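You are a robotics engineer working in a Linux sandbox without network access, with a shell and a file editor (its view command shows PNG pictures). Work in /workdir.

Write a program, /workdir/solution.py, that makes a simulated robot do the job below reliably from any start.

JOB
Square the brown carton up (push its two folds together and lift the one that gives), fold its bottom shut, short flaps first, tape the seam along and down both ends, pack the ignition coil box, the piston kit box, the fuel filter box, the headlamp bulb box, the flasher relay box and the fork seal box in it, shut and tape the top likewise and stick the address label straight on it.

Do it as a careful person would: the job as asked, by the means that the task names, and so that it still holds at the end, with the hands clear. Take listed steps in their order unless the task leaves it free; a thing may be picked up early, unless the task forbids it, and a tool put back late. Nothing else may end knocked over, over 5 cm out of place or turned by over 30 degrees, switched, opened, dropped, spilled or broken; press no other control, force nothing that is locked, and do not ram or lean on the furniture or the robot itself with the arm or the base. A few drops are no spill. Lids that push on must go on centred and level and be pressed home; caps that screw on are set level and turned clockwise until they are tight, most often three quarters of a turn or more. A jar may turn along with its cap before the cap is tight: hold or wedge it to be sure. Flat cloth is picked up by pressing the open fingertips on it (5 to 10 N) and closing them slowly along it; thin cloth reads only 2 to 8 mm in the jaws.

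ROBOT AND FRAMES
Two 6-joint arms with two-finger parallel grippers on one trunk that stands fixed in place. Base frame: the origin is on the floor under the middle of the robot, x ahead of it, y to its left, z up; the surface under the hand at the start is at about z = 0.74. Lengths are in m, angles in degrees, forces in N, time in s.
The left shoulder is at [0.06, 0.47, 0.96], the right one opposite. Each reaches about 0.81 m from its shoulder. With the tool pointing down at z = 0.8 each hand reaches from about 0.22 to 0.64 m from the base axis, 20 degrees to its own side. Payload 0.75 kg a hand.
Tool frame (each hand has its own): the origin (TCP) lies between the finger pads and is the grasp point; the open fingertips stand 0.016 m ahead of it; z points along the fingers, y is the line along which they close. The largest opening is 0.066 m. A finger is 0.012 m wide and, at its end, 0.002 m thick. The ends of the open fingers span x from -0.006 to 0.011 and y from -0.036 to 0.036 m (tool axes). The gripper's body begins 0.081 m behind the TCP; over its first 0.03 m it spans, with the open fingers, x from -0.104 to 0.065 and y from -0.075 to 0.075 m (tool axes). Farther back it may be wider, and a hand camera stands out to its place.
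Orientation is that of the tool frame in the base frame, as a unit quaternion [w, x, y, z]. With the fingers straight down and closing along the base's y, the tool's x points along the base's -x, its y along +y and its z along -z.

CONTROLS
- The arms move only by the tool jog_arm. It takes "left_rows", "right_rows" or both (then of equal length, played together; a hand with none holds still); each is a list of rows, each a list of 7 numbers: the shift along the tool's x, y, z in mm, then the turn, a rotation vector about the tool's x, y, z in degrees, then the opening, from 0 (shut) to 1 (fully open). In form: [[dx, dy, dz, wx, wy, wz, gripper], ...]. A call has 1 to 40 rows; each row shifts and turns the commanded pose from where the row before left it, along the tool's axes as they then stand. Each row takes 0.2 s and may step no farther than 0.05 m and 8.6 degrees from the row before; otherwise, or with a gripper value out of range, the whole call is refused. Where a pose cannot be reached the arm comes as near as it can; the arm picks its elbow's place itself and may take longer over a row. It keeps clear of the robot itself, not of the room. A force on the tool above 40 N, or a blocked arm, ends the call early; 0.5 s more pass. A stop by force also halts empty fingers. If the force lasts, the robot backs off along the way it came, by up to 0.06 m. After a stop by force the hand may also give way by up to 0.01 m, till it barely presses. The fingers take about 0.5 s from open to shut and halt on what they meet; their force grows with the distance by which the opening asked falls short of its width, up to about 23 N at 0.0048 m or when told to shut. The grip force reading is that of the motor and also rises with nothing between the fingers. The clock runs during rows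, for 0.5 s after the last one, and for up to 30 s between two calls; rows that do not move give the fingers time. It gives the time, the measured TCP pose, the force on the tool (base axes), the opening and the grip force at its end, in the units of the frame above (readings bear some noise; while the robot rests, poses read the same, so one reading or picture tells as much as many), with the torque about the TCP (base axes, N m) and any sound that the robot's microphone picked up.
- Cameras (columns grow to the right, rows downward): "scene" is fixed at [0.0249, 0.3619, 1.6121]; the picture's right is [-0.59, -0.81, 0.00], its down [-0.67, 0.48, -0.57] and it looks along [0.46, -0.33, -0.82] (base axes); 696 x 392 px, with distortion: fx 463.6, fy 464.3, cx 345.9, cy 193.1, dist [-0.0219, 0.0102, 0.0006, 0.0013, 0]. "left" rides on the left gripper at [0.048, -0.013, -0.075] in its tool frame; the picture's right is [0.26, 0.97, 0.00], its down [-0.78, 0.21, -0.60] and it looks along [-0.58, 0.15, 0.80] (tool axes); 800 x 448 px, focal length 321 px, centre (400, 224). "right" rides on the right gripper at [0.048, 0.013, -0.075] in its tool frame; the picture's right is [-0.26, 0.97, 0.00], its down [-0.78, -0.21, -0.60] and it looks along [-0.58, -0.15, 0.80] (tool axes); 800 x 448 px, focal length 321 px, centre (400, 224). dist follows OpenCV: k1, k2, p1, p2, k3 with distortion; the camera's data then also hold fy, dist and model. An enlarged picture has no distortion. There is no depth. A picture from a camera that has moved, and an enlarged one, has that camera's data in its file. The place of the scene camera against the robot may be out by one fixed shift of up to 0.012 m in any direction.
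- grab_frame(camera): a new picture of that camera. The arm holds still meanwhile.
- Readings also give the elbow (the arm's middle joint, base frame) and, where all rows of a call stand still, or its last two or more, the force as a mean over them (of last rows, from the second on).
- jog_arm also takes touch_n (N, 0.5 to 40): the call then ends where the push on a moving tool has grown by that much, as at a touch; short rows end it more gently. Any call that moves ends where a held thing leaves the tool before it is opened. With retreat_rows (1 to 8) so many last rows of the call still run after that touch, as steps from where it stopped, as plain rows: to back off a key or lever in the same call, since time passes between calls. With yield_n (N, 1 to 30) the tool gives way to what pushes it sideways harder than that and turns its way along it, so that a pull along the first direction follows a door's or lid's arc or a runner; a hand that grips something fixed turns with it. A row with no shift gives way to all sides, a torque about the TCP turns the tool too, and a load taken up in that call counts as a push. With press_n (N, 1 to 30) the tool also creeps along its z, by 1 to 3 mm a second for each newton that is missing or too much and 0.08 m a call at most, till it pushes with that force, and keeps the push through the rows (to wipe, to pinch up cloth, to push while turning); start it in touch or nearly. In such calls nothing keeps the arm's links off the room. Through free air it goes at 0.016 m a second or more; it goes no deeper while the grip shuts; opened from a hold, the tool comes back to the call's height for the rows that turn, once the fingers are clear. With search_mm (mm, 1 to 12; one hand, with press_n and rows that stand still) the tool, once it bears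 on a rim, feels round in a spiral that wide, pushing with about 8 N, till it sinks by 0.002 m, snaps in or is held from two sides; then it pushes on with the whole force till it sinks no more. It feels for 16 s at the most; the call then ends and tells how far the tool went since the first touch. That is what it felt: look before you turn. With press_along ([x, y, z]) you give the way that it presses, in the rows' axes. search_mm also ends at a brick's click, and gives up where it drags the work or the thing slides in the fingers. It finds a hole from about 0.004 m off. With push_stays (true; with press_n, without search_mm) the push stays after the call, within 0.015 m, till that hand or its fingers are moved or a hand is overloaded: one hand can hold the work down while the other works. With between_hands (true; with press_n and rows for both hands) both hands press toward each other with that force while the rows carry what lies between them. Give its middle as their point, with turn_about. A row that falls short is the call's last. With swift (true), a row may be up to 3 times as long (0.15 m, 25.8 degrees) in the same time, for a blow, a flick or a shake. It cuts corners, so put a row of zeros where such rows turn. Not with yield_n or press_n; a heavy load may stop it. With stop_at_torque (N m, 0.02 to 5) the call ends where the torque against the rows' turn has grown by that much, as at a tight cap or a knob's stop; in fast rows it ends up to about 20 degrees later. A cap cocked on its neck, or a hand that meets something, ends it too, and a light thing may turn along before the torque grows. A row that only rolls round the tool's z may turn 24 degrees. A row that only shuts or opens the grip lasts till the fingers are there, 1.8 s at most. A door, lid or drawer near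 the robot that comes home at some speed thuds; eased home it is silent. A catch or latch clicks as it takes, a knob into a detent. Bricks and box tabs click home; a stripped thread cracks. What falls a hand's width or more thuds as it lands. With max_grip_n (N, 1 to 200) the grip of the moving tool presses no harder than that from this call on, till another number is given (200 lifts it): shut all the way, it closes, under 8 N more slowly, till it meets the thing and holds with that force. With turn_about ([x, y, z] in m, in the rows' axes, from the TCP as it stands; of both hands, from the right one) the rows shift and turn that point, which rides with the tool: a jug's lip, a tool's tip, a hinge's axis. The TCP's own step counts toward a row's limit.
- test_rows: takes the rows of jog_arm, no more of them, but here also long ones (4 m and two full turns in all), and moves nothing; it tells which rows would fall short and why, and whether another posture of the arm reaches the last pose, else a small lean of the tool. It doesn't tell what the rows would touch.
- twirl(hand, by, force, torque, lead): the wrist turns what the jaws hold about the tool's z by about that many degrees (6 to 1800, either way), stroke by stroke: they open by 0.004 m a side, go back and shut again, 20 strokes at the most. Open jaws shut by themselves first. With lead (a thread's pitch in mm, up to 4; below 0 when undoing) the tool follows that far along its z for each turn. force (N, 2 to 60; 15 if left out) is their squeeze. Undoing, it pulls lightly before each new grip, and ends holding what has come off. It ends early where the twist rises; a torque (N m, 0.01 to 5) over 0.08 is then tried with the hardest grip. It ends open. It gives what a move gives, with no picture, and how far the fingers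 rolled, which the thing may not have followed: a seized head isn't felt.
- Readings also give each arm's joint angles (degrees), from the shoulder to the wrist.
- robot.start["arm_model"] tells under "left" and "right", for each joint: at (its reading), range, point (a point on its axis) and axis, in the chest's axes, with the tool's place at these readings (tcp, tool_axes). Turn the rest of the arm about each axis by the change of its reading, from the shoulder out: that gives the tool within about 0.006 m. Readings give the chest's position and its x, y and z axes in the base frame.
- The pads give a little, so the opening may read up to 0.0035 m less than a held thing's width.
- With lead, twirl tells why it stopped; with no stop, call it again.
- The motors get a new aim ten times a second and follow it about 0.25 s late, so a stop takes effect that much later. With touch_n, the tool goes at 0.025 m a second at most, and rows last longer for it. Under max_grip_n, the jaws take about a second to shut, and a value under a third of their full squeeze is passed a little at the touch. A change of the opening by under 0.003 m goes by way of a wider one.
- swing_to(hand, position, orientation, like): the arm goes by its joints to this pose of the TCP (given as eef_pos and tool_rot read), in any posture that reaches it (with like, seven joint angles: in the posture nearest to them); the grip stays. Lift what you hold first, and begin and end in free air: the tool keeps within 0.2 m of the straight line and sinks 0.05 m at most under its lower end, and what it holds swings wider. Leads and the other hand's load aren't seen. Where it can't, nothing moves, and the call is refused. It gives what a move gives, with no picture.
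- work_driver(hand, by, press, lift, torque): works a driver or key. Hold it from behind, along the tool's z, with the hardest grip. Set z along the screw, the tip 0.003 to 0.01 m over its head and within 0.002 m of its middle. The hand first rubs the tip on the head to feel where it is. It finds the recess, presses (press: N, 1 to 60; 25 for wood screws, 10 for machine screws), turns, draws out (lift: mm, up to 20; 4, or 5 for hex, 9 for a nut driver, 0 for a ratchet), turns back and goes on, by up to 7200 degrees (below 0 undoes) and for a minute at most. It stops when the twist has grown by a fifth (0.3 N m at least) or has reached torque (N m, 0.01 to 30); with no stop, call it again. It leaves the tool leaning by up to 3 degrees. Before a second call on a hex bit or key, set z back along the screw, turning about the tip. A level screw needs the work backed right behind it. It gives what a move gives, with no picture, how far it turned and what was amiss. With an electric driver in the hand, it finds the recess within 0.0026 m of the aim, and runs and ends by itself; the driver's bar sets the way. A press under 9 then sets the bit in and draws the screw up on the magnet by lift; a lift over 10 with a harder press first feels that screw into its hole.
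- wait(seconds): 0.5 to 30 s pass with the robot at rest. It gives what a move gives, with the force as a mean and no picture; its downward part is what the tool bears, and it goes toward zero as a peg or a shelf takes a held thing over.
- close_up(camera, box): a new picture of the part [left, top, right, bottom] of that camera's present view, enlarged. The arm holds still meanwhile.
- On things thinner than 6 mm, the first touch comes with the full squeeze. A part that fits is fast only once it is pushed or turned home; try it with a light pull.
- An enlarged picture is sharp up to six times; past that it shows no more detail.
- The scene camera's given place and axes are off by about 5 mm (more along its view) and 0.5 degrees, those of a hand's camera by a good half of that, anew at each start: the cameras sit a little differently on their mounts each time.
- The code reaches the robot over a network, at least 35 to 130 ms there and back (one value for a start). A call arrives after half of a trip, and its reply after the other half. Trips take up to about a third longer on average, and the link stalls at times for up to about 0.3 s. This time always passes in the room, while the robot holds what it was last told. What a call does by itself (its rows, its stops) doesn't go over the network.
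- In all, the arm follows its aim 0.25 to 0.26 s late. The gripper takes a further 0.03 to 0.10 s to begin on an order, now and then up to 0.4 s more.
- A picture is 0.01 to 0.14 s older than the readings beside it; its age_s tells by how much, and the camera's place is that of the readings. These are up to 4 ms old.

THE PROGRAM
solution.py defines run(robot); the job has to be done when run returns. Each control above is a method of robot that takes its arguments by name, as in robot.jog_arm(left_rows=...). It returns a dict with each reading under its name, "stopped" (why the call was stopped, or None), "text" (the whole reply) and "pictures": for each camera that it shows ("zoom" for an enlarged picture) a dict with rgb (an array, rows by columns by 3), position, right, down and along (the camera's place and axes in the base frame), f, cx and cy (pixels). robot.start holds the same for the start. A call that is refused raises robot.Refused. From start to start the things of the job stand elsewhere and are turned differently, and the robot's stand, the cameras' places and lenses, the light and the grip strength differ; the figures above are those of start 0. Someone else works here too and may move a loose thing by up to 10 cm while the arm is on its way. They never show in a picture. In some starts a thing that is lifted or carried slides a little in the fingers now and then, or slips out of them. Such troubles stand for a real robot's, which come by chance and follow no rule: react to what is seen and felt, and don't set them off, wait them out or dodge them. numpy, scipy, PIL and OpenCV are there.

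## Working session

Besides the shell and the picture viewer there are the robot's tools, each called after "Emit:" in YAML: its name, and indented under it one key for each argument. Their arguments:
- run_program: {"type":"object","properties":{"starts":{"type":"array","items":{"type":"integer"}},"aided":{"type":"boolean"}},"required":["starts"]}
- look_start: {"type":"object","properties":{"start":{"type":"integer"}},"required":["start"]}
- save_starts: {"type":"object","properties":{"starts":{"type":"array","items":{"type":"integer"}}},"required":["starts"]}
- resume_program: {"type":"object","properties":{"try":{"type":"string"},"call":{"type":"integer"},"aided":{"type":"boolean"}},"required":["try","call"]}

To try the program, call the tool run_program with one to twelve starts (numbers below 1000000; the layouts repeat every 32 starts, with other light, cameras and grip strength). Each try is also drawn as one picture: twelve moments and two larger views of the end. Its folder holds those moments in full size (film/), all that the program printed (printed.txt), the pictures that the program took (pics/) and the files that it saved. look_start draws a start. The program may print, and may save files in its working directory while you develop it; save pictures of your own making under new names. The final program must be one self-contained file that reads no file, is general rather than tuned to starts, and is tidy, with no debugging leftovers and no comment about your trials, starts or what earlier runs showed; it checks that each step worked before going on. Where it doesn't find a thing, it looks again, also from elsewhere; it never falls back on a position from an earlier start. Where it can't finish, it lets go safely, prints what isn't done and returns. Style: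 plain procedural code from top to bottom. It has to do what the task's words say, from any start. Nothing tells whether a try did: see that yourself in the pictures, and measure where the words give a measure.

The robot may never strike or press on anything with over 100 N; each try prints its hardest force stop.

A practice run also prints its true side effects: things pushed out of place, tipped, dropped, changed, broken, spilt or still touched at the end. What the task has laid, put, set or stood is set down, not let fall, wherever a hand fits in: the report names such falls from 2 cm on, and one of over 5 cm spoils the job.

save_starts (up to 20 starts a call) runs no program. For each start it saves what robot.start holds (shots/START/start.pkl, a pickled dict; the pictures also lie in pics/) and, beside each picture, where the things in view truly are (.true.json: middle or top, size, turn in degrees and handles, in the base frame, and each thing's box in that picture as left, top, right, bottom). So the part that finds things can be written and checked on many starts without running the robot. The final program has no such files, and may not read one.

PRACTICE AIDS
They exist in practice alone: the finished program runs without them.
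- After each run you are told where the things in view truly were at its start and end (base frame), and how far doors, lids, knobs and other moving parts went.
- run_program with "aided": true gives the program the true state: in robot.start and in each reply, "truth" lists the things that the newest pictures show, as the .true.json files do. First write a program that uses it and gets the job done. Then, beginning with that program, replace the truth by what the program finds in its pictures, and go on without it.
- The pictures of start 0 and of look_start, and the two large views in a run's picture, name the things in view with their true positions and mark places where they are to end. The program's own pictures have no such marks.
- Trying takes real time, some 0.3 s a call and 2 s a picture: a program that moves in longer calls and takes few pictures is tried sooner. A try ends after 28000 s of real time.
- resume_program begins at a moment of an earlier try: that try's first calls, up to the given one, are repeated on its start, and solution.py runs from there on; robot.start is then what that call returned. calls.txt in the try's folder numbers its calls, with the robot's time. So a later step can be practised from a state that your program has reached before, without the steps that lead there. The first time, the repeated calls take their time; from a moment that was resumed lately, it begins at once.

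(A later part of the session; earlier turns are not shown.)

Emit:
run_program:
  starts: [3,4,6,7,10,12,17,18]
  aided: true

```text
start 3: the program ran to its end; ended at 634 s after 363 calls; force stops 2, the hardest at 43 N; side effects: post piston is still touched; picture: runs/080_start3/film.png
truly, at the start (base frame, m): brown carton middle [0.426, 0.034, 0.742], turned -91.0 degrees; ignition coil box middle [0.537, 0.35, 0.764], turned -94.0 degrees; brown carton inside top [0.382, 0.035, 0.818], turned -91.0 degrees; piston kit box middle [0.353, 0.382, 0.765], turned -92.0 degrees; fuel filter box middle [0.444, 0.37, 0.762], turned -99.0 degrees; headlamp bulb box middle [0.433, 0.26, 0.763], turned -93.0 degrees; flasher relay box middle [0.526, 0.241, 0.763], turned -100.0 degrees; fork seal box middle [0.342, 0.276, 0.756], turned -98.0 degrees; address label middle [0.415, -0.481, 0.815], turned -84.0 degrees; brown carton back bottom flap middle [0.334, -0.113, 0.751], turned to 0.0 degrees (shut 90.0, open 0.0); brown carton right bottom flap middle [0.337, -0.149, 0.744], turned to -0.0 degrees (shut 90.0, open 0.0); brown carton front bottom flap middle [0.338, 0.036, 0.742], turned to 0.0 degrees (shut 90.0, open 0.0); brown carton left bottom flap middle [0.342, 0.071, 0.748], turned to 0.0 degrees (shut 90.0, open 0.0); brown carton back wall middle [0.423, -0.116, 0.751], turned to 178.0 degrees (shut 90.0, open 0.0); order tray middle [0.438, 0.315, 0.746], turned -96.0 degrees; new pad pin middle [0.537, 0.508, 0.766], turned 35.0 degrees
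truly, at the end (base frame, m): brown carton middle [0.434, 0.08, 0.792], turned -46.0 degrees; ignition coil box middle [0.539, 0.35, 0.764], turned -94.0 degrees; brown carton inside top [0.379, 0.027, 0.748], turned -46.0 degrees; piston kit box middle [0.388, 0.382, 0.765], turned -90.0 degrees; fuel filter box middle [0.446, 0.37, 0.762], turned -99.0 degrees; headlamp bulb box middle [0.435, 0.26, 0.763], turned -93.0 degrees; fork seal box middle [0.344, 0.277, 0.756], turned -98.0 degrees; address label middle [0.415, -0.481, 0.815], turned -84.0 degrees; order tray middle [0.44, 0.315, 0.746], turned -96.0 degrees; brown carton right top flap middle [0.458, -0.056, 0.878], turned to -0.0 degrees (shut 90.0, open 0.0); new pad pin middle [0.537, 0.508, 0.766], turned 35.0 degrees; brown carton back top flap middle [0.327, -0.031, 0.882], turned to -1.0 degrees (shut 90.0, open 0.0); brown carton left wall middle [0.304, 0.106, 0.793], turned to 87.6 degrees (shut 90.0, open 0.0); brown carton left top flap middle [0.304, 0.106, 0.878], turned to 0.0 degrees (shut 90.0, open 0.0); brown carton right wall middle [0.458, -0.056, 0.793], turned to 87.6 degrees (shut 90.0, open 0.0); pad holder middle [0.575, 0.51, 0.753], turned -90.0 degrees
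truly, parts that move: brown carton back bottom flap turns from 90 (shut) to 0 (open) degrees: 0 at the start, -1.7 to 90.3 on the way, 89.9 at the end; brown carton right bottom flap turns from 90 (shut) to 0 (open) degrees: -0 at the start, -0.1 to 129.1 on the way, 89.9 at the end; brown carton front bottom flap turns from 90 (shut) to 0 (open) degrees: 0 at the start, -0.8 to 90.4 on the way, 90.2 at the end; brown carton left bottom flap turns from 90 (shut) to 0 (open) degrees: 0 at the start, 0 to 132.2 on the way, 89.9 at the end; brown carton back wall turns from 90 (shut) to 0 (open) degrees: 178 at the start, 45.7 to 178 on the way, 92.4 at the end; brown carton left wall turns from 90 (shut) to 0 (open) degrees: 2 at the start, 2 to 89.9 on the way, 87.6 at the end; brown carton left top flap turns from 90 (shut) to 0 (open) degrees: 0 at the start, 0 to 0 on the way, 0 at the end; brown carton front top flap turns from 90 (shut) to 0 (open) degrees: 0 at the start, 0 to 2.3 on the way, 1.4 at the end
crashed Trouble('stopped in row 5 (left hand): the force on the tool passed its limit at 42 N (the readings

start 4: the program ran to its end; ended at 1141 s after 683 calls; force stops 0; side effects: post carton back top is still touched; post carton front top is still touched; post gun is still touched; picture: runs/080_start4/film.png
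truly, at the start (base frame, m): brown carton middle [0.435, 0.054, 0.742], turned -103.0 degrees; ignition coil box middle [0.588, 0.358, 0.764], turned -87.0 degrees; brown carton inside top [0.391, 0.064, 0.818], turned -103.0 degrees; piston kit box middle [0.401, 0.369, 0.765], turned -85.0 degrees; fuel filter box middle [0.493, 0.367, 0.762], turned -92.0 degrees; headlamp bulb box middle [0.494, 0.257, 0.763], turned -86.0 degrees; flasher relay box middle [0.589, 0.248, 0.763], turned -93.0 degrees; fork seal box middle [0.402, 0.263, 0.756], turned -91.0 degrees; address label middle [0.55, -0.464, 0.815], turned -94.0 degrees; order tray middle [0.494, 0.312, 0.746], turned -89.0 degrees; brown carton back bottom flap middle [0.315, -0.072, 0.751], turned to 0.0 degrees (shut 90.0, open 0.0); new pad pin middle [0.537, 0.508, 0.766], turned 35.0 degrees; brown carton back wall middle [0.402, -0.092, 0.751], turned to 178.0 degrees (shut 90.0, open 0.0); brown carton front bottom flap middle [0.348, 0.074, 0.742], turned to 0.0 degrees (shut 90.0, open 0.0); brown carton left bottom flap middle [0.36, 0.107, 0.748], turned to 0.0 degrees (shut 90.0, open 0.0); new brake pad middle [0.6, 0.485, 0.783], turned -90.0 degrees
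truly, at the end (base frame, m): brown carton middle [0.436, 0.012, 0.792], turned -36.0 degrees; ignition coil box middle [0.379, -0.062, 0.763], turned -126.0 degrees; piston kit box middle [0.472, -0.055, 0.768], turned -125.0 degrees; fuel filter box middle [0.421, -0.111, 0.765], turned -125.0 degrees; fork seal box middle [0.378, -0.068, 0.795], turned -127.0 degrees; address label middle [0.55, -0.464, 0.815], turned -94.0 degrees; brown carton left top flap middle [0.334, -0.008, 0.839], turned to 90.0 degrees (shut 90.0, open 0.0); brown carton left wall middle [0.303, 0.014, 0.792], turned to 87.6 degrees (shut 90.0, open 0.0); brown carton front top flap middle [0.413, -0.019, 0.843], turned to 90.3 degrees (shut 90.0, open 0.0); brown carton back top flap middle [0.373, -0.085, 0.843], turned to 90.3 degrees (shut 90.0, open 0.0); red tape gun middle [0.572, -0.181, 0.96], turned 124.0 degrees; brown carton left bottom flap middle [0.334, -0.008, 0.745], turned to 89.7 degrees (shut 90.0, open 0.0); brown carton back wall middle [0.35, -0.116, 0.792], turned to 92.4 degrees (shut 90.0, open 0.0); brown carton right top flap middle [0.452, -0.097, 0.839], turned to 90.0 degrees (shut 90.0, open 0.0); brown carton right bottom flap middle [0.452, -0.097, 0.745], turned to 89.7 degrees (shut 90.0, open 0.0); brown carton right wall middle [0.483, -0.118, 0.792], turned to 87.6 degrees (shut 90.0, open 0.0)
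truly, parts that move: brown carton back bottom flap turns from 90 (shut) to 0 (open) degrees: 0 at the start, -1.6 to 90.3 on the way, 90 at the end; brown carton back wall turns from 90 (shut) to 0 (open) degrees: 178 at the start, 45 to 178 on the way, 92.4 at the end; brown carton front bottom flap turns from 90 (shut) to 0 (open) degrees: 0 at the start, -0.7 to 90.4 on the way, 90 at the end; brown carton left bottom flap turns from 90 (shut) to 0 (open) degrees: 0 at the start, 0 to 132 on the way, 89.7 at the end; brown carton left wall turns from 90 (shut) to 0 (open) degrees: 2 at the start, 2 to 91 on the way, 87.6 at the end; brown carton left top flap turns from 90 (shut) to 0 (open) degrees: 0 at the start, 0 to 127.9 on the way, 90 at the end; brown carton front top flap turns from 90 (shut) to 0 (open) degrees: 0 at the start, -1.4 to 90.3 on the way, 90.3 at the end; brown carton back top flap turns from 90 (shut) to 0 (open) degrees: 0 at the start, -1.8 to 90.3 on the way, 90.3 at the end
crashed Trouble('the tape does not take on the end wall')

start 6: the program ran to its end; ended at 1097 s after 691 calls; force stops 0; side effects: post carton front top is still touched; post gun is still touched; picture: runs/080_start6/film.png
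truly, at the start (base frame, m): brown carton middle [0.46, 0.05, 0.742], turned -90.0 degrees; ignition coil box middle [0.584, 0.342, 0.764], turned -92.0 degrees; brown carton inside top [0.415, 0.05, 0.818], turned -90.0 degrees; piston kit box middle [0.399, 0.369, 0.765], turned -90.0 degrees; fuel filter box middle [0.49, 0.359, 0.762], turned -97.0 degrees; headlamp bulb box middle [0.482, 0.249, 0.763], turned -91.0 degrees; flasher relay box middle [0.576, 0.232, 0.763], turned -98.0 degrees; fork seal box middle [0.391, 0.263, 0.756], turned -96.0 degrees; address label middle [0.493, -0.467, 0.815], turned -81.0 degrees; brown carton back bottom flap middle [0.371, -0.1, 0.751], turned to 0.0 degrees (shut 90.0, open 0.0); brown carton front bottom flap middle [0.371, 0.05, 0.742], turned to 0.0 degrees (shut 90.0, open 0.0); brown carton back wall middle [0.46, -0.1, 0.751], turned to 178.0 degrees (shut 90.0, open 0.0); brown carton left bottom flap middle [0.375, 0.085, 0.748], turned to 0.0 degrees (shut 90.0, open 0.0); brown carton left wall middle [0.46, 0.085, 0.748], turned to 2.0 degrees (shut 90.0, open 0.0); brown carton back top flap middle [0.549, -0.1, 0.751], turned to 0.0 degrees (shut 90.0, open 0.0); brown carton front top flap middle [0.549, 0.05, 0.742], turned to 0.0 degrees (shut 90.0, open 0.0)
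truly, at the end (base frame, m): brown carton middle [0.428, 0.008, 0.792], turned -35.0 degrees; ignition coil box middle [0.373, -0.072, 0.763], turned -125.0 degrees; piston kit box middle [0.459, -0.06, 0.768], turned -127.0 degrees; fuel filter box middle [0.414, -0.115, 0.765], turned -125.0 degrees; flasher relay box middle [0.357, 0.016, 0.766], turned 55.0 degrees; fork seal box middle [0.372, -0.072, 0.795], turned -124.0 degrees; address label middle [0.493, -0.467, 0.815], turned -81.0 degrees; brown carton front top flap middle [0.406, -0.023, 0.843], turned to 90.3 degrees (shut 90.0, open 0.0); brown carton left top flap middle [0.326, -0.013, 0.839], turned to 90.0 degrees (shut 90.0, open 0.0); red tape gun middle [0.218, 0.06, 0.955], turned -31.0 degrees; brown carton left wall middle [0.294, 0.007, 0.792], turned to 88.1 degrees (shut 90.0, open 0.0); brown carton back top flap middle [0.366, -0.089, 0.843], turned to 90.1 degrees (shut 90.0, open 0.0); brown carton right top flap middle [0.446, -0.099, 0.839], turned to 90.0 degrees (shut 90.0, open 0.0); brown carton back wall middle [0.344, -0.121, 0.792], turned to 91.9 degrees (shut 90.0, open 0.0); brown carton right bottom flap middle [0.446, -0.099, 0.745], turned to 89.7 degrees (shut 90.0, open 0.0); brown carton right wall middle [0.478, -0.12, 0.792], turned to 88.1 degrees (shut 90.0, open 0.0)
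truly, parts that move: brown carton back bottom flap turns from 90 (shut) to 0 (open) degrees: 0 at the start, -1.6 to 90.3 on the way, 90 at the end; brown carton front bottom flap turns from 90 (shut) to 0 (open) degrees: 0 at the start, -0.3 to 90.5 on the way, 90 at the end; brown carton back wall turns from 90 (shut) to 0 (open) degrees: 178 at the start, 45 to 178 on the way, 91.9 at the end; brown carton left bottom flap turns from 90 (shut) to 0 (open) degrees: 0 at the start, 0 to 133.1 on the way, 89.7 at the end; brown carton left wall turns from 90 (shut) to 0 (open) degrees: 2 at the start, 2 to 91 on the way, 88.1 at the end; brown carton back top flap turns from 90 (shut) to 0 (open) degrees: 0 at the start, -2.2 to 90.3 on the way, 90.1 at the end; brown carton front top flap turns from 90 (shut) to 0 (open) degrees: 0 at the start, -1.9 to 90.4 on the way, 90.3 at the end; brown carton left top flap turns from 90 (shut) to 0 (open) degrees: 0 at the start, 0 to 128.2 on the way, 90 at the end
crashed Trouble('the tape does not take on the end wall')

start 7: the program ran to its end; ended at 1171 s after 697 calls; force stops 0; side effects: post carton front top is still touched; post gun is still touched; picture: runs/080_start7/film.png
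truly, at the start (base frame, m): brown carton middle [0.46, 0.05, 0.742], turned -90.0 degrees; ignition coil box middle [0.546, 0.339, 0.764], turned -91.0 degrees; brown carton inside top [0.415, 0.05, 0.818], turned -90.0 degrees; piston kit box middle [0.36, 0.362, 0.765], turned -89.0 degrees; fuel filter box middle [0.452, 0.354, 0.762], turned -96.0 degrees; headlamp bulb box middle [0.446, 0.244, 0.763], turned -90.0 degrees; flasher relay box middle [0.54, 0.229, 0.763], turned -97.0 degrees; fork seal box middle [0.355, 0.256, 0.756], turned -95.0 degrees; address label middle [0.474, -0.482, 0.815], turned -76.0 degrees; order tray middle [0.449, 0.299, 0.746], turned -93.0 degrees; new pad pin middle [0.537, 0.508, 0.766], turned 35.0 degrees; brown carton left wall middle [0.46, 0.085, 0.748], turned to 2.0 degrees (shut 90.0, open 0.0); brown carton left bottom flap middle [0.375, 0.085, 0.748], turned to 0.0 degrees (shut 90.0, open 0.0); new brake pad middle [0.6, 0.485, 0.783], turned -90.0 degrees; brown carton left top flap middle [0.545, 0.085, 0.748], turned to 0.0 degrees (shut 90.0, open 0.0); pad holder middle [0.575, 0.51, 0.753], turned -90.0 degrees
truly, at the end (base frame, m): brown carton middle [0.436, 0.015, 0.792], turned -35.0 degrees; ignition coil box middle [0.382, -0.06, 0.763], turned -126.0 degrees; piston kit box middle [0.47, -0.047, 0.768], turned -125.0 degrees; fuel filter box middle [0.423, -0.109, 0.765], turned -123.0 degrees; flasher relay box middle [0.365, 0.02, 0.766], turned 54.0 degrees; fork seal box middle [0.381, -0.064, 0.795], turned -125.0 degrees; address label middle [0.474, -0.482, 0.815], turned -76.0 degrees; brown carton front top flap middle [0.414, -0.016, 0.843], turned to 90.3 degrees (shut 90.0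, open 0.0); brown carton left top flap middle [0.332, -0.005, 0.839], turned to 90.0 degrees (shut 90.0, open 0.0); red tape gun middle [0.22, 0.073, 0.957], turned -28.0 degrees; brown carton left wall middle [0.3, 0.016, 0.792], turned to 89.5 degrees (shut 90.0, open 0.0); brown carton back top flap middle [0.37, -0.08, 0.843], turned to 90.1 degrees (shut 90.0, open 0.0); brown carton right top flap middle [0.452, -0.09, 0.839], turned to 90.0 degrees (shut 90.0, open 0.0); brown carton back wall middle [0.348, -0.111, 0.792], turned to 90.5 degrees (shut 90.0, open 0.0); brown carton right bottom flap middle [0.452, -0.091, 0.745], turned to 89.7 degrees (shut 90.0, open 0.0); brown carton right wall middle [0.484, -0.112, 0.792], turned to 89.5 degrees (shut 90.0, open 0.0)
truly, parts that move: brown carton left wall turns from 90 (shut) to 0 (open) degrees: 2 at the start, 2 to 91.1 on the way, 89.5 at the end; brown carton left bottom flap turns from 90 (shut) to 0 (open) degrees: 0 at the start, 0 to 130.4 on the way, 89.7 at the end; brown carton left top flap turns from 90 (shut) to 0 (open) degrees: 0 at the start, 0 to 129.6 on the way, 90 at the end; brown carton back bottom flap turns from 90 (shut) to 0 (open) degrees: 0 at the start, -2.2 to 90.3 on the way, 89.9 at the end; brown carton front bottom flap turns from 90 (shut) to 0 (open) degrees: 0 at the start, -0.5 to 90.3 on the way, 90 at the end; brown carton back wall turns from 90 (shut) to 0 (open) degrees: 178 at the start, 45 to 178 on the way, 90.5 at the end; brown carton back top flap turns from 90 (shut) to 0 (open) degrees: 0 at the start, -1.5 to 90.3 on the way, 90.1 at the end; brown carton front top flap turns from 90 (shut) to 0 (open) degrees: 0 at the start, 0 to 90.3 on the way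, 90.3 at the end
crashed Trouble('the tape does not take on the end wall')

start 10: the program ran to its end; ended at 541 s after 321 calls; force stops 0; side effects: post carton front bottom is still touched; post gun is still touched; picture: runs/080_start10/film.png
truly, at the start (base frame, m): brown carton middle [0.418, 0.053, 0.742], turned -94.0 degrees; ignition coil box middle [0.593, 0.349, 0.764], turned -93.0 degrees; brown carton inside top [0.374, 0.056, 0.818], turned -94.0 degrees; piston kit box middle [0.408, 0.378, 0.765], turned -91.0 degrees; fuel filter box middle [0.5, 0.367, 0.762], turned -98.0 degrees; headlamp bulb box middle [0.49, 0.257, 0.763], turned -92.0 degrees; flasher relay box middle [0.584, 0.239, 0.763], turned -99.0 degrees; fork seal box middle [0.399, 0.273, 0.756], turned -97.0 degrees; address label middle [0.465, -0.482, 0.815], turned -71.0 degrees; brown carton back bottom flap middle [0.32, -0.091, 0.751], turned to 0.0 degrees (shut 90.0, open 0.0); brown carton front bottom flap middle [0.33, 0.059, 0.742], turned to 0.0 degrees (shut 90.0, open 0.0); brown carton left bottom flap middle [0.336, 0.094, 0.748], turned to 0.0 degrees (shut 90.0, open 0.0); brown carton back wall middle [0.409, -0.096, 0.751], turned to 178.0 degrees (shut 90.0, open 0.0); brown carton left wall middle [0.421, 0.088, 0.748], turned to 2.0 degrees (shut 90.0, open 0.0); order tray middle [0.495, 0.312, 0.746], turned -95.0 degrees; brown carton back top flap middle [0.497, -0.102, 0.751], turned to 0.0 degrees (shut 90.0, open 0.0)
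truly, at the end (base frame, m): brown carton middle [0.444, 0.002, 0.866], turned 146.0 degrees; ignition coil box middle [0.593, 0.349, 0.764], turned -93.0 degrees; brown carton inside top [0.401, -0.061, 0.911], turned 146.0 degrees; piston kit box middle [0.408, 0.378, 0.765], turned -91.0 degrees; fuel filter box middle [0.5, 0.367, 0.762], turned -98.0 degrees; headlamp bulb box middle [0.49, 0.258, 0.763], turned -92.0 degrees; flasher relay box middle [0.584, 0.244, 0.763], turned -96.0 degrees; fork seal box middle [0.399, 0.273, 0.756], turned -97.0 degrees; address label middle [0.465, -0.482, 0.815], turned -71.0 degrees; brown carton front bottom flap middle [0.423, -0.029, 0.917], turned to 90.3 degrees (shut 90.0, open 0.0); brown carton right bottom flap middle [0.337, -0.02, 0.913], turned to 90.0 degrees (shut 90.0, open 0.0); red tape gun middle [0.224, 0.062, 1.03], turned -23.0 degrees; brown carton right wall middle [0.306, 0.002, 0.866], turned to 87.9 degrees (shut 90.0, open 0.0); brown carton back bottom flap middle [0.375, -0.091, 0.917], turned to 90.0 degrees (shut 90.0, open 0.0); brown carton left bottom flap middle [0.461, -0.1, 0.913], turned to 90.0 degrees (shut 90.0, open 0.0); brown carton back wall middle [0.354, -0.122, 0.866], turned to 92.1 degrees (shut 90.0, open 0.0)
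truly, parts that move: brown carton back bottom flap turns from 90 (shut) to 0 (open) degrees: 0 at the start, -1.7 to 90.3 on the way, 90 at the end; brown carton front bottom flap turns from 90 (shut) to 0 (open) degrees: 0 at the start, -0.5 to 90.5 on the way, 90.3 at the end; brown carton left bottom flap turns from 90 (shut) to 0 (open) degrees: 0 at the start, 0 to 134.1 on the way, 90 at the end; brown carton back wall turns from 90 (shut) to 0 (open) degrees: 178 at the start, 45 to 178 on the way, 92.1 at the end; brown carton left wall turns from 90 (shut) to 0 (open) degrees: 2 at the start, 2 to 90.6 on the way, 88 at the end; brown carton back top flap turns from 90 (shut) to 0 (open) degrees: 0 at the start, -0.5 to 0 on the way, -0.5 at the end; brown carton left top flap turns from 90 (shut) to 0 (open) degrees: 0 at the start, 0 to 1.4 on the way, 1.3 at the end; brown carton front top flap turns from 90 (shut) to 0 (open) degrees: 0 at the start, 0 to 0 on the way, 0 at the end
crashed Trouble('the tape does not take on the end wall')

start 12: the program ran to its end; ended at 910 s after 508 calls; force stops 0; side effects: none; picture: runs/080_start12/film.png
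truly, at the start (base frame, m): brown carton middle [0.463, -0.002, 0.742], turned -100.0 degrees; ignition coil box middle [0.57, 0.303, 0.764], turned -88.0 degrees; brown carton inside top [0.419, 0.006, 0.818], turned -100.0 degrees; piston kit box middle [0.383, 0.316, 0.765], turned -86.0 degrees; fuel filter box middle [0.475, 0.313, 0.762], turned -93.0 degrees; headlamp bulb box middle [0.475, 0.203, 0.763], turned -87.0 degrees; flasher relay box middle [0.57, 0.193, 0.763], turned -94.0 degrees; fork seal box middle [0.383, 0.21, 0.756], turned -92.0 degrees; address label middle [0.484, -0.515, 0.815], turned -90.0 degrees; brown carton back bottom flap middle [0.349, -0.134, 0.751], turned to 0.0 degrees (shut 90.0, open 0.0); brown carton back wall middle [0.437, -0.15, 0.751], turned to 178.0 degrees (shut 90.0, open 0.0); brown carton front bottom flap middle [0.376, 0.013, 0.742], turned to 0.0 degrees (shut 90.0, open 0.0); brown carton left bottom flap middle [0.386, 0.047, 0.748], turned to 0.0 degrees (shut 90.0, open 0.0); brown carton left wall middle [0.469, 0.032, 0.748], turned to 2.0 degrees (shut 90.0, open 0.0); brown carton back top flap middle [0.524, -0.165, 0.751], turned to 0.0 degrees (shut 90.0, open 0.0); order tray middle [0.475, 0.258, 0.746], turned -90.0 degrees
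truly, at the end (base frame, m): brown carton middle [0.432, 0.055, 0.792], turned -46.0 degrees; ignition coil box middle [0.366, -0.011, 0.764], turned -135.0 degrees; brown carton inside top [0.377, 0.001, 0.748], turned -46.0 degrees; piston kit box middle [0.455, -0.015, 0.768], turned -137.0 degrees; fuel filter box middle [0.397, -0.063, 0.765], turned -138.0 degrees; fork seal box middle [0.364, -0.011, 0.796], turned -135.0 degrees; address label middle [0.484, -0.515, 0.815], turned -90.0 degrees; brown carton back top flap middle [0.325, -0.057, 0.881], turned to -1.1 degrees (shut 90.0, open 0.0); brown carton front top flap middle [0.433, 0.055, 0.881], turned to -1.2 degrees (shut 90.0, open 0.0); brown carton back wall middle [0.326, -0.056, 0.792], turned to 92.1 degrees (shut 90.0, open 0.0); brown carton front bottom flap middle [0.405, 0.028, 0.742], turned to 90.2 degrees (shut 90.0, open 0.0); brown carton left top flap middle [0.302, 0.079, 0.877], turned to 1.1 degrees (shut 90.0, open 0.0); brown carton right top flap middle [0.457, -0.081, 0.877], turned to -0.0 degrees (shut 90.0, open 0.0); brown carton left wall middle [0.301, 0.079, 0.792], turned to 87.9 degrees (shut 90.0, open 0.0); brown carton right wall middle [0.457, -0.081, 0.792], turned to 87.9 degrees (shut 90.0, open 0.0); brown carton right bottom flap middle [0.43, -0.055, 0.746], turned to 89.9 degrees (shut 90.0, open 0.0)
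truly, parts that move: brown carton back bottom flap turns from 90 (shut) to 0 (open) degrees: 0 at the start, -1.7 to 90.3 on the way, 89.9 at the end; brown carton back wall turns from 90 (shut) to 0 (open) degrees: 178 at the start, 46.5 to 178 on the way, 92.1 at the end; brown carton front bottom flap turns from 90 (shut) to 0 (open) degrees: 0 at the start, -0.6 to 90.4 on the way, 90.2 at the end; brown carton left bottom flap turns from 90 (shut) to 0 (open) degrees: 0 at the start, 0 to 131.8 on the way, 89.9 at the end; brown carton left wall turns from 90 (shut) to 0 (open) degrees: 2 at the start, 2 to 88.6 on the way, 87.9 at the end; brown carton back top flap turns from 90 (shut) to 0 (open) degrees: 0 at the start, -1.6 to 0 on the way, -1.1 at the end; brown carton left top flap turns from 90 (shut) to 0 (open) degrees: 0 at the start, 0 to 1.3 on the way, 1.1 at the end; brown carton front top flap turns from 90 (shut) to 0 (open) degrees: 0 at the start, -1.3 to 1.4 on the way, -1.2 at the end
crashed Trouble('left hand cannot reach [0.463 0.072 0.84 ] [[0.39, 0.36, -0.85], [0.68, -0.73, 0.0], [-0.62

start 17: the program ran to its end; ended at 464 s after 236 calls; force stops 0; side effects: post gun was pushed out of place; post carton back bottom is still touched; post carton front bottom is still touched; picture: runs/080_start17/film.png
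truly, at the start (base frame, m): brown carton middle [0.46, 0.05, 0.742], turned -90.0 degrees; ignition coil box middle [0.329, 0.421, 0.764], turned 1.0 degrees; brown carton inside top [0.415, 0.05, 0.818], turned -90.0 degrees; piston kit box middle [0.312, 0.234, 0.765], turned 3.0 degrees; fuel filter box middle [0.317, 0.326, 0.762], turned -4.0 degrees; headlamp bulb box middle [0.427, 0.324, 0.763], turned 2.0 degrees; flasher relay box middle [0.439, 0.419, 0.763], turned -5.0 degrees; fork seal box middle [0.418, 0.232, 0.756], turned -3.0 degrees; address label middle [0.411, -0.466, 0.815], turned -88.0 degrees; order tray middle [0.372, 0.325, 0.746], turned -1.0 degrees; brown carton back bottom flap middle [0.371, -0.1, 0.751], turned to 0.0 degrees (shut 90.0, open 0.0); brown carton front bottom flap middle [0.371, 0.05, 0.742], turned to 0.0 degrees (shut 90.0, open 0.0); new pad pin middle [0.537, 0.508, 0.766], turned 35.0 degrees; brown carton left bottom flap middle [0.375, 0.085, 0.748], turned to 0.0 degrees (shut 90.0, open 0.0); brown carton back wall middle [0.46, -0.1, 0.751], turned to 178.0 degrees (shut 90.0, open 0.0); new brake pad middle [0.6, 0.485, 0.783], turned -90.0 degrees
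truly, at the end (base frame, m): brown carton middle [0.437, 0.007, 0.866], turned 148.0 degrees; ignition coil box middle [0.326, 0.427, 0.764], turned 2.0 degrees; brown carton inside top [0.396, -0.058, 0.911], turned 148.0 degrees; fuel filter box middle [0.316, 0.332, 0.762], turned -3.0 degrees; headlamp bulb box middle [0.426, 0.332, 0.763], turned 3.0 degrees; flasher relay box middle [0.436, 0.427, 0.763], turned -4.0 degrees; fork seal box middle [0.419, 0.24, 0.756], turned -2.0 degrees; address label middle [0.411, -0.466, 0.815], turned -88.0 degrees; brown carton right bottom flap middle [0.332, -0.019, 0.913], turned to 90.0 degrees (shut 90.0, open 0.0); brown carton front bottom flap middle [0.416, -0.026, 0.917], turned to 90.3 degrees (shut 90.0, open 0.0); brown carton right wall middle [0.3, 0.001, 0.866], turned to 89.2 degrees (shut 90.0, open 0.0); brown carton back bottom flap middle [0.374, -0.09, 0.917], turned to 90.3 degrees (shut 90.0, open 0.0); brown carton back wall middle [0.354, -0.123, 0.866], turned to 90.8 degrees (shut 90.0, open 0.0); brown carton left bottom flap middle [0.458, -0.097, 0.913], turned to 90.0 degrees (shut 90.0, open 0.0); red tape gun middle [0.463, -0.354, 0.769], turned 8.0 degrees; brown carton right top flap middle [0.3, 0.001, 0.781], turned to -0.0 degrees (shut 90.0, open 0.0)
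truly, parts that move: brown carton back bottom flap turns from 90 (shut) to 0 (open) degrees: 0 at the start, -1.7 to 90.3 on the way, 90.3 at the end; brown carton front bottom flap turns from 90 (shut) to 0 (open) degrees: 0 at the start, -1.2 to 90.5 on the way, 90.3 at the end; brown carton left bottom flap turns from 90 (shut) to 0 (open) degrees: 0 at the start, -0.4 to 132.7 on the way, 90 at the end; brown carton back wall turns from 90 (shut) to 0 (open) degrees: 178 at the start, 45 to 178 on the way, 90.8 at the end; brown carton left wall turns from 90 (shut) to 0 (open) degrees: 2 at the start, 2 to 91.1 on the way, 89.2 at the end; brown carton left top flap turns from 90 (shut) to 0 (open) degrees: 0 at the start, 0 to 0 on the way, 0 at the end; brown carton back top flap turns from 90 (shut) to 0 (open) degrees: 0 at the start, -0.8 to 0 on the way, -0.8 at the end; brown carton front top flap turns from 90 (shut) to 0 (open) degrees: 0 at the start, 0 to 2.2 on the way, 2.2 at the end
crashed Trouble('stopped in row 13 (right hand): the held thing left the tool; the commanded pose is now the

start 18: the program ran to its end; ended at 1142 s after 691 calls; force stops 0; side effects: post carton front top is still touched; post gun is still touched; picture: runs/080_start18/film.png
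truly, at the start (base frame, m): brown carton middle [0.46, 0.05, 0.742], turned -90.0 degrees; ignition coil box middle [0.513, 0.343, 0.764], turned -88.0 degrees; brown carton inside top [0.415, 0.05, 0.818], turned -90.0 degrees; piston kit box middle [0.326, 0.355, 0.765], turned -86.0 degrees; fuel filter box middle [0.418, 0.352, 0.762], turned -93.0 degrees; headlamp bulb box middle [0.418, 0.242, 0.763], turned -87.0 degrees; flasher relay box middle [0.513, 0.233, 0.763], turned -94.0 degrees; fork seal box middle [0.326, 0.249, 0.756], turned -92.0 degrees; address label middle [0.434, -0.483, 0.815], turned -72.0 degrees; order tray middle [0.418, 0.297, 0.746], turned -90.0 degrees; brown carton back bottom flap middle [0.371, -0.1, 0.751], turned to 0.0 degrees (shut 90.0, open 0.0); brown carton front bottom flap middle [0.371, 0.05, 0.742], turned to 0.0 degrees (shut 90.0, open 0.0); brown carton left bottom flap middle [0.375, 0.085, 0.748], turned to 0.0 degrees (shut 90.0, open 0.0); brown carton left wall middle [0.46, 0.085, 0.748], turned to 2.0 degrees (shut 90.0, open 0.0); brown carton back wall middle [0.46, -0.1, 0.751], turned to 178.0 degrees (shut 90.0, open 0.0); brown carton left top flap middle [0.545, 0.085, 0.748], turned to 0.0 degrees (shut 90.0, open 0.0)
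truly, at the end (base frame, m): brown carton middle [0.43, 0.016, 0.792], turned -35.0 degrees; ignition coil box middle [0.377, -0.066, 0.763], turned -126.0 degrees; piston kit box middle [0.463, -0.053, 0.768], turned -127.0 degrees; fuel filter box middle [0.416, -0.112, 0.765], turned -123.0 degrees; fork seal box middle [0.377, -0.063, 0.795], turned -125.0 degrees; address label middle [0.434, -0.483, 0.815], turned -72.0 degrees; brown carton front top flap middle [0.408, -0.015, 0.843], turned to 90.3 degrees (shut 90.0, open 0.0); brown carton left top flap middle [0.329, -0.005, 0.839], turned to 90.0 degrees (shut 90.0, open 0.0); red tape gun middle [0.213, 0.072, 0.958], turned -30.0 degrees; brown carton left wall middle [0.297, 0.016, 0.792], turned to 87.4 degrees (shut 90.0, open 0.0); brown carton back top flap middle [0.369, -0.082, 0.843], turned to 90.1 degrees (shut 90.0, open 0.0); brown carton left bottom flap middle [0.329, -0.005, 0.745], turned to 89.7 degrees (shut 90.0, open 0.0); brown carton right top flap middle [0.447, -0.092, 0.839], turned to 90.0 degrees (shut 90.0, open 0.0); brown carton back wall middle [0.346, -0.113, 0.792], turned to 92.6 degrees (shut 90.0, open 0.0); brown carton right bottom flap middle [0.447, -0.092, 0.745], turned to 89.7 degrees (shut 90.0, open 0.0); brown carton right wall middle [0.479, -0.113, 0.792], turned to 87.4 degrees (shut 90.0, open 0.0)
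truly, parts that move: brown carton back bottom flap turns from 90 (shut) to 0 (open) degrees: 0 at the start, -2 to 90.3 on the way, 89.9 at the end; brown carton front bottom flap turns from 90 (shut) to 0 (open) degrees: 0 at the start, -1.4 to 90.4 on the way, 90 at the end; brown carton left bottom flap turns from 90 (shut) to 0 (open) degrees: 0 at the start, 0 to 131.2 on the way, 89.7 at the end; brown carton left wall turns from 90 (shut) to 0 (open) degrees: 2 at the start, 2 to 134.7 on the way, 87.4 at the end; brown carton back wall turns from 90 (shut) to 0 (open) degrees: 178 at the start, 45.3 to 178 on the way, 92.6 at the end; brown carton left top flap turns from 90 (shut) to 0 (open) degrees: 0 at the start, 0 to 127.6 on the way, 90 at the end; brown carton front top flap turns from 90 (shut) to 0 (open) degrees: 0 at the start, 0 to 90.4 on the way, 90.3 at the end; brown carton back top flap turns from 90 (shut) to 0 (open) degrees: 0 at the start, -2.2 to 90.3 on the way, 90.1 at the end
crashed Trouble('the tape does not take on the end wall')
```

```bash
cd /workdir; cat > tools/tl.sh <<'EOF'
#!/bin/bash
# tape log: run, from, to
sed -n "/CHECKPOINT $2/,/CHECKPOINT $3/p" /workdir/runs/$1/log.txt | sed -E 's/  */ /g; s/rigid/rg/; s/ \(\[0\.[0-9]+, -?0\.[0-9]+\], -?[0-9.]+\)//; s/SOUND heard: /*/; s/\.[0-9]([] ])/\1/g; s/incl /i/; s/pry /p/; s/felt /F/; s/true /T/' | cut -c1-130 | awk '{ if ($2 ~ /^\*/) printf " %s", substr($0, index($0,$2)); else printf "\n%s", $0 } END {print ""}'
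EOF
chmod +x tools/tl.sh; tools/tl.sh 080_start10 shut0 taped0; tools/tl.sh 080_start4 shut1 taped1
```

```text
434 CHECKPOINT shut0 call 232
438 locate tape gun 1.74 0.98 (1,1,0.6)
444 at handle l e[-2 2 -1] F[6 -9 -23] w40 r e[0 -1 -2] F[-1 -1 4] w43 ([0.444, 0.002, 0.866], 146.0, 90) rb90 rw87 bb90 fb90 lb90
448 light grip l e[-2 2 -1] F[6 -9 -23] w40 r e[0 -1 -3] F[-2 -1 7] w22 ([0.444, 0.002, 0.866], 146.0, 90) rb90 rw87 bb90 fb90 lb9
451 drooped hh[-27 2 -23] i48 p-1 l e[-2 2 -1] F[6 -9 -23] w40 r e[-1 1 -4] F[0 0 4] w22 ([0.444, 0.002, 0.866], 146.0, 90) rb90 r
454 hh[-28 1 -23] i48 p-1
461 hh[-23 0 -24] i49 p-1
465 [-144 40] -10 [] T[-141 9 42] rg [-144 11 40] F[ 0 0 -1] hh[-22 -1 -25] i48 p-1
467 [-142 -30] -25 [0] T[-139 8 -27] rg [-142 10 -30] F[ 0 0 -1] hh[-21 -2 -25] i48 p-2
468 [-132 -29] -25 [0] T[-128 10 -30] rg [-130 10 -32] F[ 0 1 -0] hh[-22 -1 -25] i48 p-1 *rip
470 [-126 -28] -25 [0] T[-125 8 -31] rg [-118 10 -27] F[ 5 1 -1. ] hh[-21 2 -25] i48 p2
472 [-126 -38] -22 [0] T[-124 10 -38] rg [-121 11 -36] F[ 6 0 -2] hh[-21 3 -24] i49 p4 *rip
474 [-126 0] -22 [0] T[-119 9 4] rg [-116 10 6] F[ 5. -0 -2] hh[-22 4 -24] i48 p4
475 [-126 0] -22 [0] T[-119 9 4] rg [-122 11 3] F[-0 -1 -2. ] hh[-21 1 -24] i48 p2
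480 [-102 20] 0 [0] T[-100 8 15] rg [-102 9 16] F[0 3 2. ] hh[-21 0 -24] i48 p1
480 [-102 16] 0 [] T[-97 5 14] rg [-101 10 14] F[-0. 1 1. ] hh[-22 1 -24] i48 p0
482 [-102 12] 0 [] T[-99 7 10] rg [-102 12 11] F[ 0. 0 -6] hh[-21 1 -24] i47 p0 *rip
484 [-55 12] 0 [0] T[-57 8 10] rg [-55 14 12] F[ 0 -0 -7] hh[-21 1 -24] i47 p-0 *rip, rip
487 [-5 12] 3 [0] T[-7 7 10] rg [-4 13 12] F[ 0 0 -6] hh[-21 1 -23] i47 p-0 *rip, rip
495 [50 12] 12 [0] T[53 10 10] rg [54 16 11] F[ 0 -3. -7] hh[-22 1 -23] i47 p-0 *rip, rip, rip
499 [100 12] 25 [0] T[103 7 10] rg [104 14 11] F[ 0 0. -6] hh[-22 1 -23] i48 p-1
501 [100 19] 25 [] T[99 7 16] rg [101 12 16] F[-0. 1 0] hh[-23 1 -23] i48 p-0
504 [130 17] 50 [] T[128 5 20] rg [129 11 20] F[-0 0 -1. ] hh[-23 2 -23] i48 p-0
506 [130 -6] 60 [0] T[129 3 -2] rg [129 10 -3] F[ 0 1 -0] hh[-24 2 -24] i47 p-0
508 [126 -7] 60 [0] T[125 2 1] rg [121 9 6] F[-6 1 -2] hh[-23 1 -24] i48 p-2
510 [126 -14] 53 [0] T[77 -6 9] rg [79 10 7] F[ 1 1 -2] hh[-22 2 -25] i45 p-2
512 [126 -38] 53 [0] T[71 -8 8] rg [76 6 -1] F[ 0 -1 -8] hh[-22 3 -26] i45 p1
514 [136 -38] 53 [0] T[104 -8 9] rg [115 8 -7] F[ 1 -3 -9] hh[-22 5 -24] i45 p3
516 [130 -6] 53 [10] T[125 5 -2] rg [130 23 -7] F[-0 0 -0] hh[-21 2 -25] i44 p-1 *snap
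517 [126 -7] 53 [10] T[82 -3 9] rg [85 19 7] F[1 3 0] hh[-20 2 -26] i43 p-1
520 [126 -14] 53 [10] T[67 1 24] rg [88 24 -2] F[ 0 1 -0] hh[-20 2 -26] i42 p-1
521 [126 -38] 53 [10] T[67 1 9] rg [ 86 23 -16] F[ 0 -0 -3] hh[-21 2 -26] i43 p-1
523 [136 -38] 53 [10] T[102 -4 8] rg [122 20 -19] F[ 1. -1 -5] hh[-20 3 -26] i42 p-0
525 [130 -6] 53 [-10] T[106 -22 22] rg [128 1 -4] F[-0. 2. -0] hh[-20 2 -25] i43 p-1
527 [126 -7] 53 [-10] T[ 78 -22 24] rg [99 1 -3] F[-1 2 0] hh[-20 2 -25] i42 p-1
528 [126 -14] 53 [-10] T[ 78 -20 21] rg [99 2 -2] F[-1 0 -1] hh[-19 1 -25] i43 p-2
530 [126 -38] 53 [-10] T[ 71 -19 8] rg [ 90 2 -15] F[-1 0 -4] hh[-20 1 -25] i43 p-2
532 [136 -38] 53 [-10] T[102 -22 8] rg [123 1 -19] F[ 0 -1 -5] hh[-20 2 -25] i43 p-0
533 [130 -6] 60 [0] T[108 -12 27] rg [128 11 -3] F[ 0 1 -0] hh[-19 3 -25] i42 p-0
535 [126 -7] 60 [0] T[ 71 -11 32] rg [91 12 1] F[0 3 0] hh[-20 2 -25] i42 p-0
537 [126 -14] 53 [0] T[66 -8 24] rg [89 13 -5] F[ 0 1 -0] hh[-19 2 -26] i43 p-0
539 [126 -38] 53 [0] T[ 65 -10 9] rg [ 86 11 -18] F[ 0 1. -2] hh[-20 2 -25] i43 p-1
541 [136 -38] 53 [0] T[102 -12 8] rg [124 11 -20] F[ 0 -1 -5] hh[-20 2 -25] i43 p-0
541 CRASH Trouble('the tape does not take on the end wall') [('run', 1522), ('shut_and_tape', 1512), ('tape_seam', 1480), ('tape_n

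1071 CHECKPOINT shut1 call 618
1075 locate tape gun 1.76 0.98 (0,0,0.1)
1082 at handle l e[-3 2 -3] F[4 -6 -21] w40 r e[-2 0 0] F[0 0 0] w43 ([0.436, 0.011, 0.792], -36.0, 90) lt90 ft90 bt90 lb89 bb90 r
1086 light grip l e[-3 2 -3] F[4 -6 -21] w40 r e[-2 -1 -2] F[-1 -1 6] w22 ([0.436, 0.011, 0.792], -36.0, 90) lt90 ft90 bt90 lb89 b
1089 drooped hh[-26 1 -18] i50 p-1 l e[-3 2 -3] F[4 -6 -21] w40 r e[-3 1 -3] F[0 0 5] w22 ([0.436, 0.011, 0.792], -36.0, 90) lt90 
1092 hh[-26 1 -19] i49 p-1
1100 hh[-19 -1 -21] i43 p-0
1103 [-144 40] -10 [] T[-139 -11 40] rg [-141 13 41] F[ 0. 0 -1] hh[-19 -3 -22] i43 p-1
1106 [-142 -30] -25 [0] T[-137 -8 -31] rg [-137 15 -28] F[-0 -0 -1. ] hh[-18 -2 -23] i43 p-0
1107 [-132 -29] -25 [0] T[-126 -10 -31] rg [-127 13 -30] F[-0 1. -0. ] hh[-19 -3 -23] i43 p-1
1108 [-126 -28] -25 [0] T[-124 -13 -33] rg [-116 12 -25] F[ 5 1 -0] hh[-18 0 -22] i43 p3
1110 [-126 -38] -22 [0] T[-124 -17 -41] rg [-118 13 -35] F[ 5 0 -1] hh[-17 2 -23] i41 p5
1112 [-126 0] -22 [0] T[-76 -16 15] rg [-93 9 13] F[ 2 -0 -3] hh[-18 7 -15] i44 p0
1113 [-126 0] -22 [0] T[-113 -10 7] rg [-121 13 4] F[-0 -0 -1] hh[-18 -2 -22] i43 p0
1115 [-142 -30] -25 [10] T[-135 3 -33] rg [-136 25 -30] F[-0 0 -0] hh[-18 -2 -21] i43 p0
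1116 [-132 -29] -25 [10] T[-126 0 -34] rg [-127 23 -31] F[-0 0 -0] hh[-18 -2 -21] i43 p0
1118 [-126 -28] -25 [10] T[-124 -2 -35] rg [-117 23 -26] F[ 5 1 -0] hh[-18 0 -21] i43 p3
1119 [-126 -38] -22 [10] T[-124 -7 -41] rg [-120 23 -35] F[ 6 0 -2] hh[-16 2 -22] i41 p5
1121 [-126 0] -22 [10] T[-83 -9 13] rg [-103 19 12] F[ 3 -1. -4] hh[-16 9 -13] i43 p1
1122 [-126 0] -22 [10] T[-106 0 8] rg [-116 23 6] F[-0 -1 -3] hh[-18 -2 -20] i43 p0
1124 [-142 -30] -25 [-10] T[-136 -18 -32] rg [-138 4 -29] F[ 0 0 -0] hh[-18 -2 -20] i44 p1
1125 [-132 -29] -25 [-10] T[-123 -18 -34] rg [-127 4 -30] F[-0 -0 -0] hh[-17 -2 -20] i43 p0
1127 [-126 -28] -25 [-10] T[-121 -20 -34] rg [-118 3 -26] F[ 5 1. -0] hh[-17 -1 -20] i43 p2
1128 [-126 -38] -22 [-10] T[-122 -26 -41] rg [-118 3 -34] F[ 5 -0 -3] hh[-16 1 -20] i41 p5
1131 [-126 0] -22 [-10] T[-119 -25 -2] rg [-117 3 3] F[ 5 0 -0] hh[-18 2 -21] i42 p5
1132 [-126 0] -22 [-10] T[-111 -18 7] rg [-122 4 6] F[-0. -1 -2] hh[-17 -3 -19] i44 p-0
1134 [-142 -30] -25 [0] T[-136 -8 -32] rg [-138 14 -28] F[-0 -0 -1] hh[-17 -2 -20] i43 p0
1135 [-132 -29] -25 [0] T[-123 -9 -35] rg [-126 13 -30] F[-0 1 -0. ] hh[-17 -2 -19] i44 p-0
1136 [-126 -28] -25 [0] T[-123 -10 -37] rg [-117 13 -26] F[ 5 1 -0] hh[-16 1 -20] i43 p4
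1138 [-126 -38] -22 [0] T[-122 -16 -41] rg [-121 12 -34] F[ 6 1 -1] hh[-15 1 -19] i42 p4
1140 [-126 0] -22 [0] T[-116 -16 0] rg [-120 13 4] F[ 5 0 -1. ] hh[-17 4 -20] i42 p4
1141 [-126 0] -22 [0] T[-111 -9 7] rg [-121 15 7] F[-0 -2 -3] hh[-17 -2 -18] i43 p1
1141 CRASH Trouble('the tape does not take on the end wall') [('run', 1525), ('shut_and_tape', 1512), ('tape_seam', 1469), ('tape_
```

```bash
cd /workdir && for s in 3 4 6 7 12 17 18; do echo "== $s"; (tools/tl.sh 080_start$s shut0 taped0; tools/tl.sh 080_start$s shut1 taped1) | grep -E '^[0-9]+ hh|\[126 -7\] 60|\[126 -14\] 53 \[0|\[126 -38\] 46|\[100 12|stopped|CRASH' | head -14 | cut -c1-125; done
```

```text
== 3
454 hh[-24 2 -20] i49 p0
462 hh[-24 -1 -21] i49 p-1
498 [100 12] 25 [0] T[105 10 11] rg [107 15 11] F[ 0 -1 -7] hh[-23 -2 -21] i48 p-1
507 [126 -7] 60 [0] T[126 3 3] rg [124 10 6] F[-6 1 -2] hh[-23 -4 -21] i48 p-3
509 [126 -14] 53 [0] T[125 2 3] rg [125 10 5] F[-7 -1. -5] hh[-22 -3 -21] i48 p-2
520 [126 -38] 46 [10] T[132 7 -44] rg [119 20 -34] F[-4. 2 0] hh[-22 -6 -21] i46 p-7
543 stopped stopped in row 7 (right hand): the force on the tool changed by as much as was asked; the commanded pose now lies
== 4
454 hh[-26 1 -20] i49 p-2
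462 hh[-23 -2 -20] i49 p-1
500 [100 12] 25 [0] T[103 8 10] rg [106 13 13] F[ -0 -2 -10] hh[-23 0 -18] i49 p-0
509 [126 -7] 60 [0] T[128 4 -5] rg [126 11 3] F[-6 0 -3. ] hh[-23 0 -18] i49 p-3 *rip
511 [126 -14] 53 [0] T[129 2 -25] rg [117 13 -9] F[-5 0 -1] hh[-22 -3 -18] i47 p-7 *rip
514 [126 -38] 46 [0] T[128 1 -49] rg [116 12 -35] F[-3 0 -1] hh[-22 -3 -17] i47 p-6
538 stopped stopped in row 8 (right hand): the force on the tool changed by as much as was asked; the commanded pose now lies
1092 hh[-26 1 -19] i49 p-1
1100 hh[-19 -1 -21] i43 p-0
1141 CRASH Trouble('the tape does not take on the end wall') [('run', 1525), ('shut_and_tape', 1512), ('tape_seam', 1469), ('
== 6
439 hh[-29 0 -24] i49 p-1
447 hh[-25 1 -24] i49 p-0
483 [100 12] 25 [0] T[98 10 12] rg [100 13 12] F[ 1 -0. -7] hh[-24 1 -22] i49 p-0
492 [126 -7] 60 [0] T[128 7 -15] rg [119 10 -4] F[-5 3 0] hh[-24 -1 -21] i49 p-5
494 [126 -14] 53 [0] T[126 9 -19] rg [119 11 -11] F[-5 3 0] hh[-23 -3 -21] i49 p-6 *rip
497 [126 -38] 46 [0] T[126 10 -46] rg [118 10 -38] F[-3 4 1] hh[-23 -4 -21] i50 p-7 *snap
521 stopped stopped in row 7 (right hand): the force on the tool changed by as much as was asked; the commanded pose now lies
1015 hh[-28 1 -22] i48 p-1
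1022 hh[-24 1 -22] i49 p-1
1059 [100 12] 25 [0] T[99 14 10] rg [104 17 11] F[ 0 -1 -8] hh[-23 1 -20] i49 p0
1067 [126 -7] 60 [0] T[87 5 10] rg [95 9 10] F[-1 2 -1] hh[-21 -1 -14] i49 p-0 *snap
1070 [126 -14] 53 [0] T[65 12 23] rg [88 14 -4] F[ 0. 1 -0] hh[-24 1 -19] i49 p-1
1092 [126 -7] 60 [0] T[69 9 25] rg [92 13 1] F[-0 2 0] hh[-20 1 -16] i49 p-2
1094 [126 -14] 53 [0] T[61 11 17] rg [87 14 -4] F[-0 2 -0] hh[-20 1 -16] i49 p-2
== 7
466 hh[-25 -5 -24] i50 p-1
474 hh[-31 5 -20] i49 p0
513 [100 12] 25 [0] T[97 7 16] rg [103 14 15] F[ 0 -2 -9] hh[-26 0 -18] i49 p1
522 [126 -7] 60 [0] T[127 5 -9] rg [125 14 -4] F[-6 1. -0] hh[-26 -5 -15] i49 p-3 *rip
524 [126 -14] 53 [0] T[128 10 -19] rg [120 13 -9] F[-6 1 -0] hh[-26 -5 -15] i51 p-5 *rip
527 [126 -38] 46 [0] T[126 11 -44] rg [117 13 -35] F[-4 1 -0] hh[-26 -6 -15] i50 p-6 *snap
554 stopped stopped in row 7 (right hand): the force on the tool changed by as much as was asked; the commanded pose now lies
1082 hh[-23 -5 -30] i47 p-1
1090 hh[-30 4 -25] i47 p0
1129 [100 12] 25 [0] T[100 -2 13] rg [105 13 9] F[ 0 0 -6] hh[-26 0 -23] i46 p1
1138 [126 -7] 60 [0] T[83 -6 13] rg [95 9 7] F[-1 1 -2. ] hh[-23 -6 -13] i47 p0
1141 [126 -14] 53 [0] T[66 -3 28] rg [90 12 -7] F[ 0 1 -0] hh[-26 -3 -23] i46 p-0
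1165 [126 -7] 60 [0] T[71 -3 35] rg [92 11 -1] F[0 2. 0. ] hh[-25 -2 -22] i46 p0
1167 [126 -14] 53 [0] T[64 -1 30] rg [88 12 -5] F[ 0 1 -0] hh[-25 -3 -22] i46 p0
== 12
460 hh[-24 -7 -21] i49 p-1
469 hh[-28 5 -17] i49 p-0
506 [100 12] 25 [0] T[101 6 11] rg [101 14 14] F[ 0 -3 -10] hh[-25 5 -19] i48 p0
514 [126 -7] 60 [0] T[134 3 -23] rg [117 12 -3] F[-4 1 -0] hh[-24 -2 -21] i48 p-8
516 [126 -14] 53 [0] T[134 12 -24] rg [121 12 -9] F[-5 1. -1] hh[-25 -3 -19] i50 p-10 *rip
519 [126 -38] 46 [0] T[134 12 -48] rg [119 12 -35] F[-4 1 -0] hh[-25 -3 -19] i50 p-9 *snap
545 stopped stopped in row 8 (right hand): the force on the tool changed by as much as was asked; the commanded pose now lies
== 17
462 stopped stopped in row 13 (right hand): the held thing left the tool; the commanded pose is now the measured one
464 CRASH Trouble('stopped in row 13 (right hand): the held thing left the tool; the commanded pose is now the measured one')
== 18
454 hh[-26 1 -24] i50 p-1
461 hh[-23 4 -27] i49 p-1
499 [100 12] 25 [0] T[98 13 13] rg [99 15 13] F[ 1 -1 -8] hh[-20 2 -26] i48 p-0
508 [126 -7] 60 [0] T[127 8 5] rg [126 12 5] F[-7 0 -3] hh[-21 -1 -27] i47 p-1
510 [126 -14] 53 [0] T[127 8 5] rg [125 11 6] F[-7 -1. -5] hh[-21 -1 -27] i47 p-1 *rip
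513 [126 -38] 46 [0] T[134 1 -49] rg [116 12 -37] F[-3 3. 0] hh[-19 -4 -28] i45 p-7
537 stopped stopped in row 8 (right hand): the force on the tool changed by as much as was asked; the commanded pose now lies
1057 hh[-29 2 -23] i50 p-0
1064 hh[-26 4 -26] i49 p-0
1102 [100 12] 25 [0] T[106 13 10] rg [106 15 8] F[ 0 -0 -6] hh[-24 3 -26] i48 p0
1111 [126 -7] 60 [0] T[85 8 10] rg [89 9 7] F[ 0 1 -1] hh[-22 -2 -21] i49 p-0 *snap
1113 [126 -14] 53 [0] T[68 11 27] rg [88 13 -3] F[-0 1 -0] hh[-24 -1 -26] i48 p-1
1136 [126 -7] 60 [0] T[77 11 34] rg [93 11 2] F[-0 1 -0] hh[-23 -2 -26] i49 p-1
1138 [126 -14] 53 [0] T[68 10 30] rg [88 11 -2] F[-0 1 -1] hh[-23 -1 -26] i48 p-0
```

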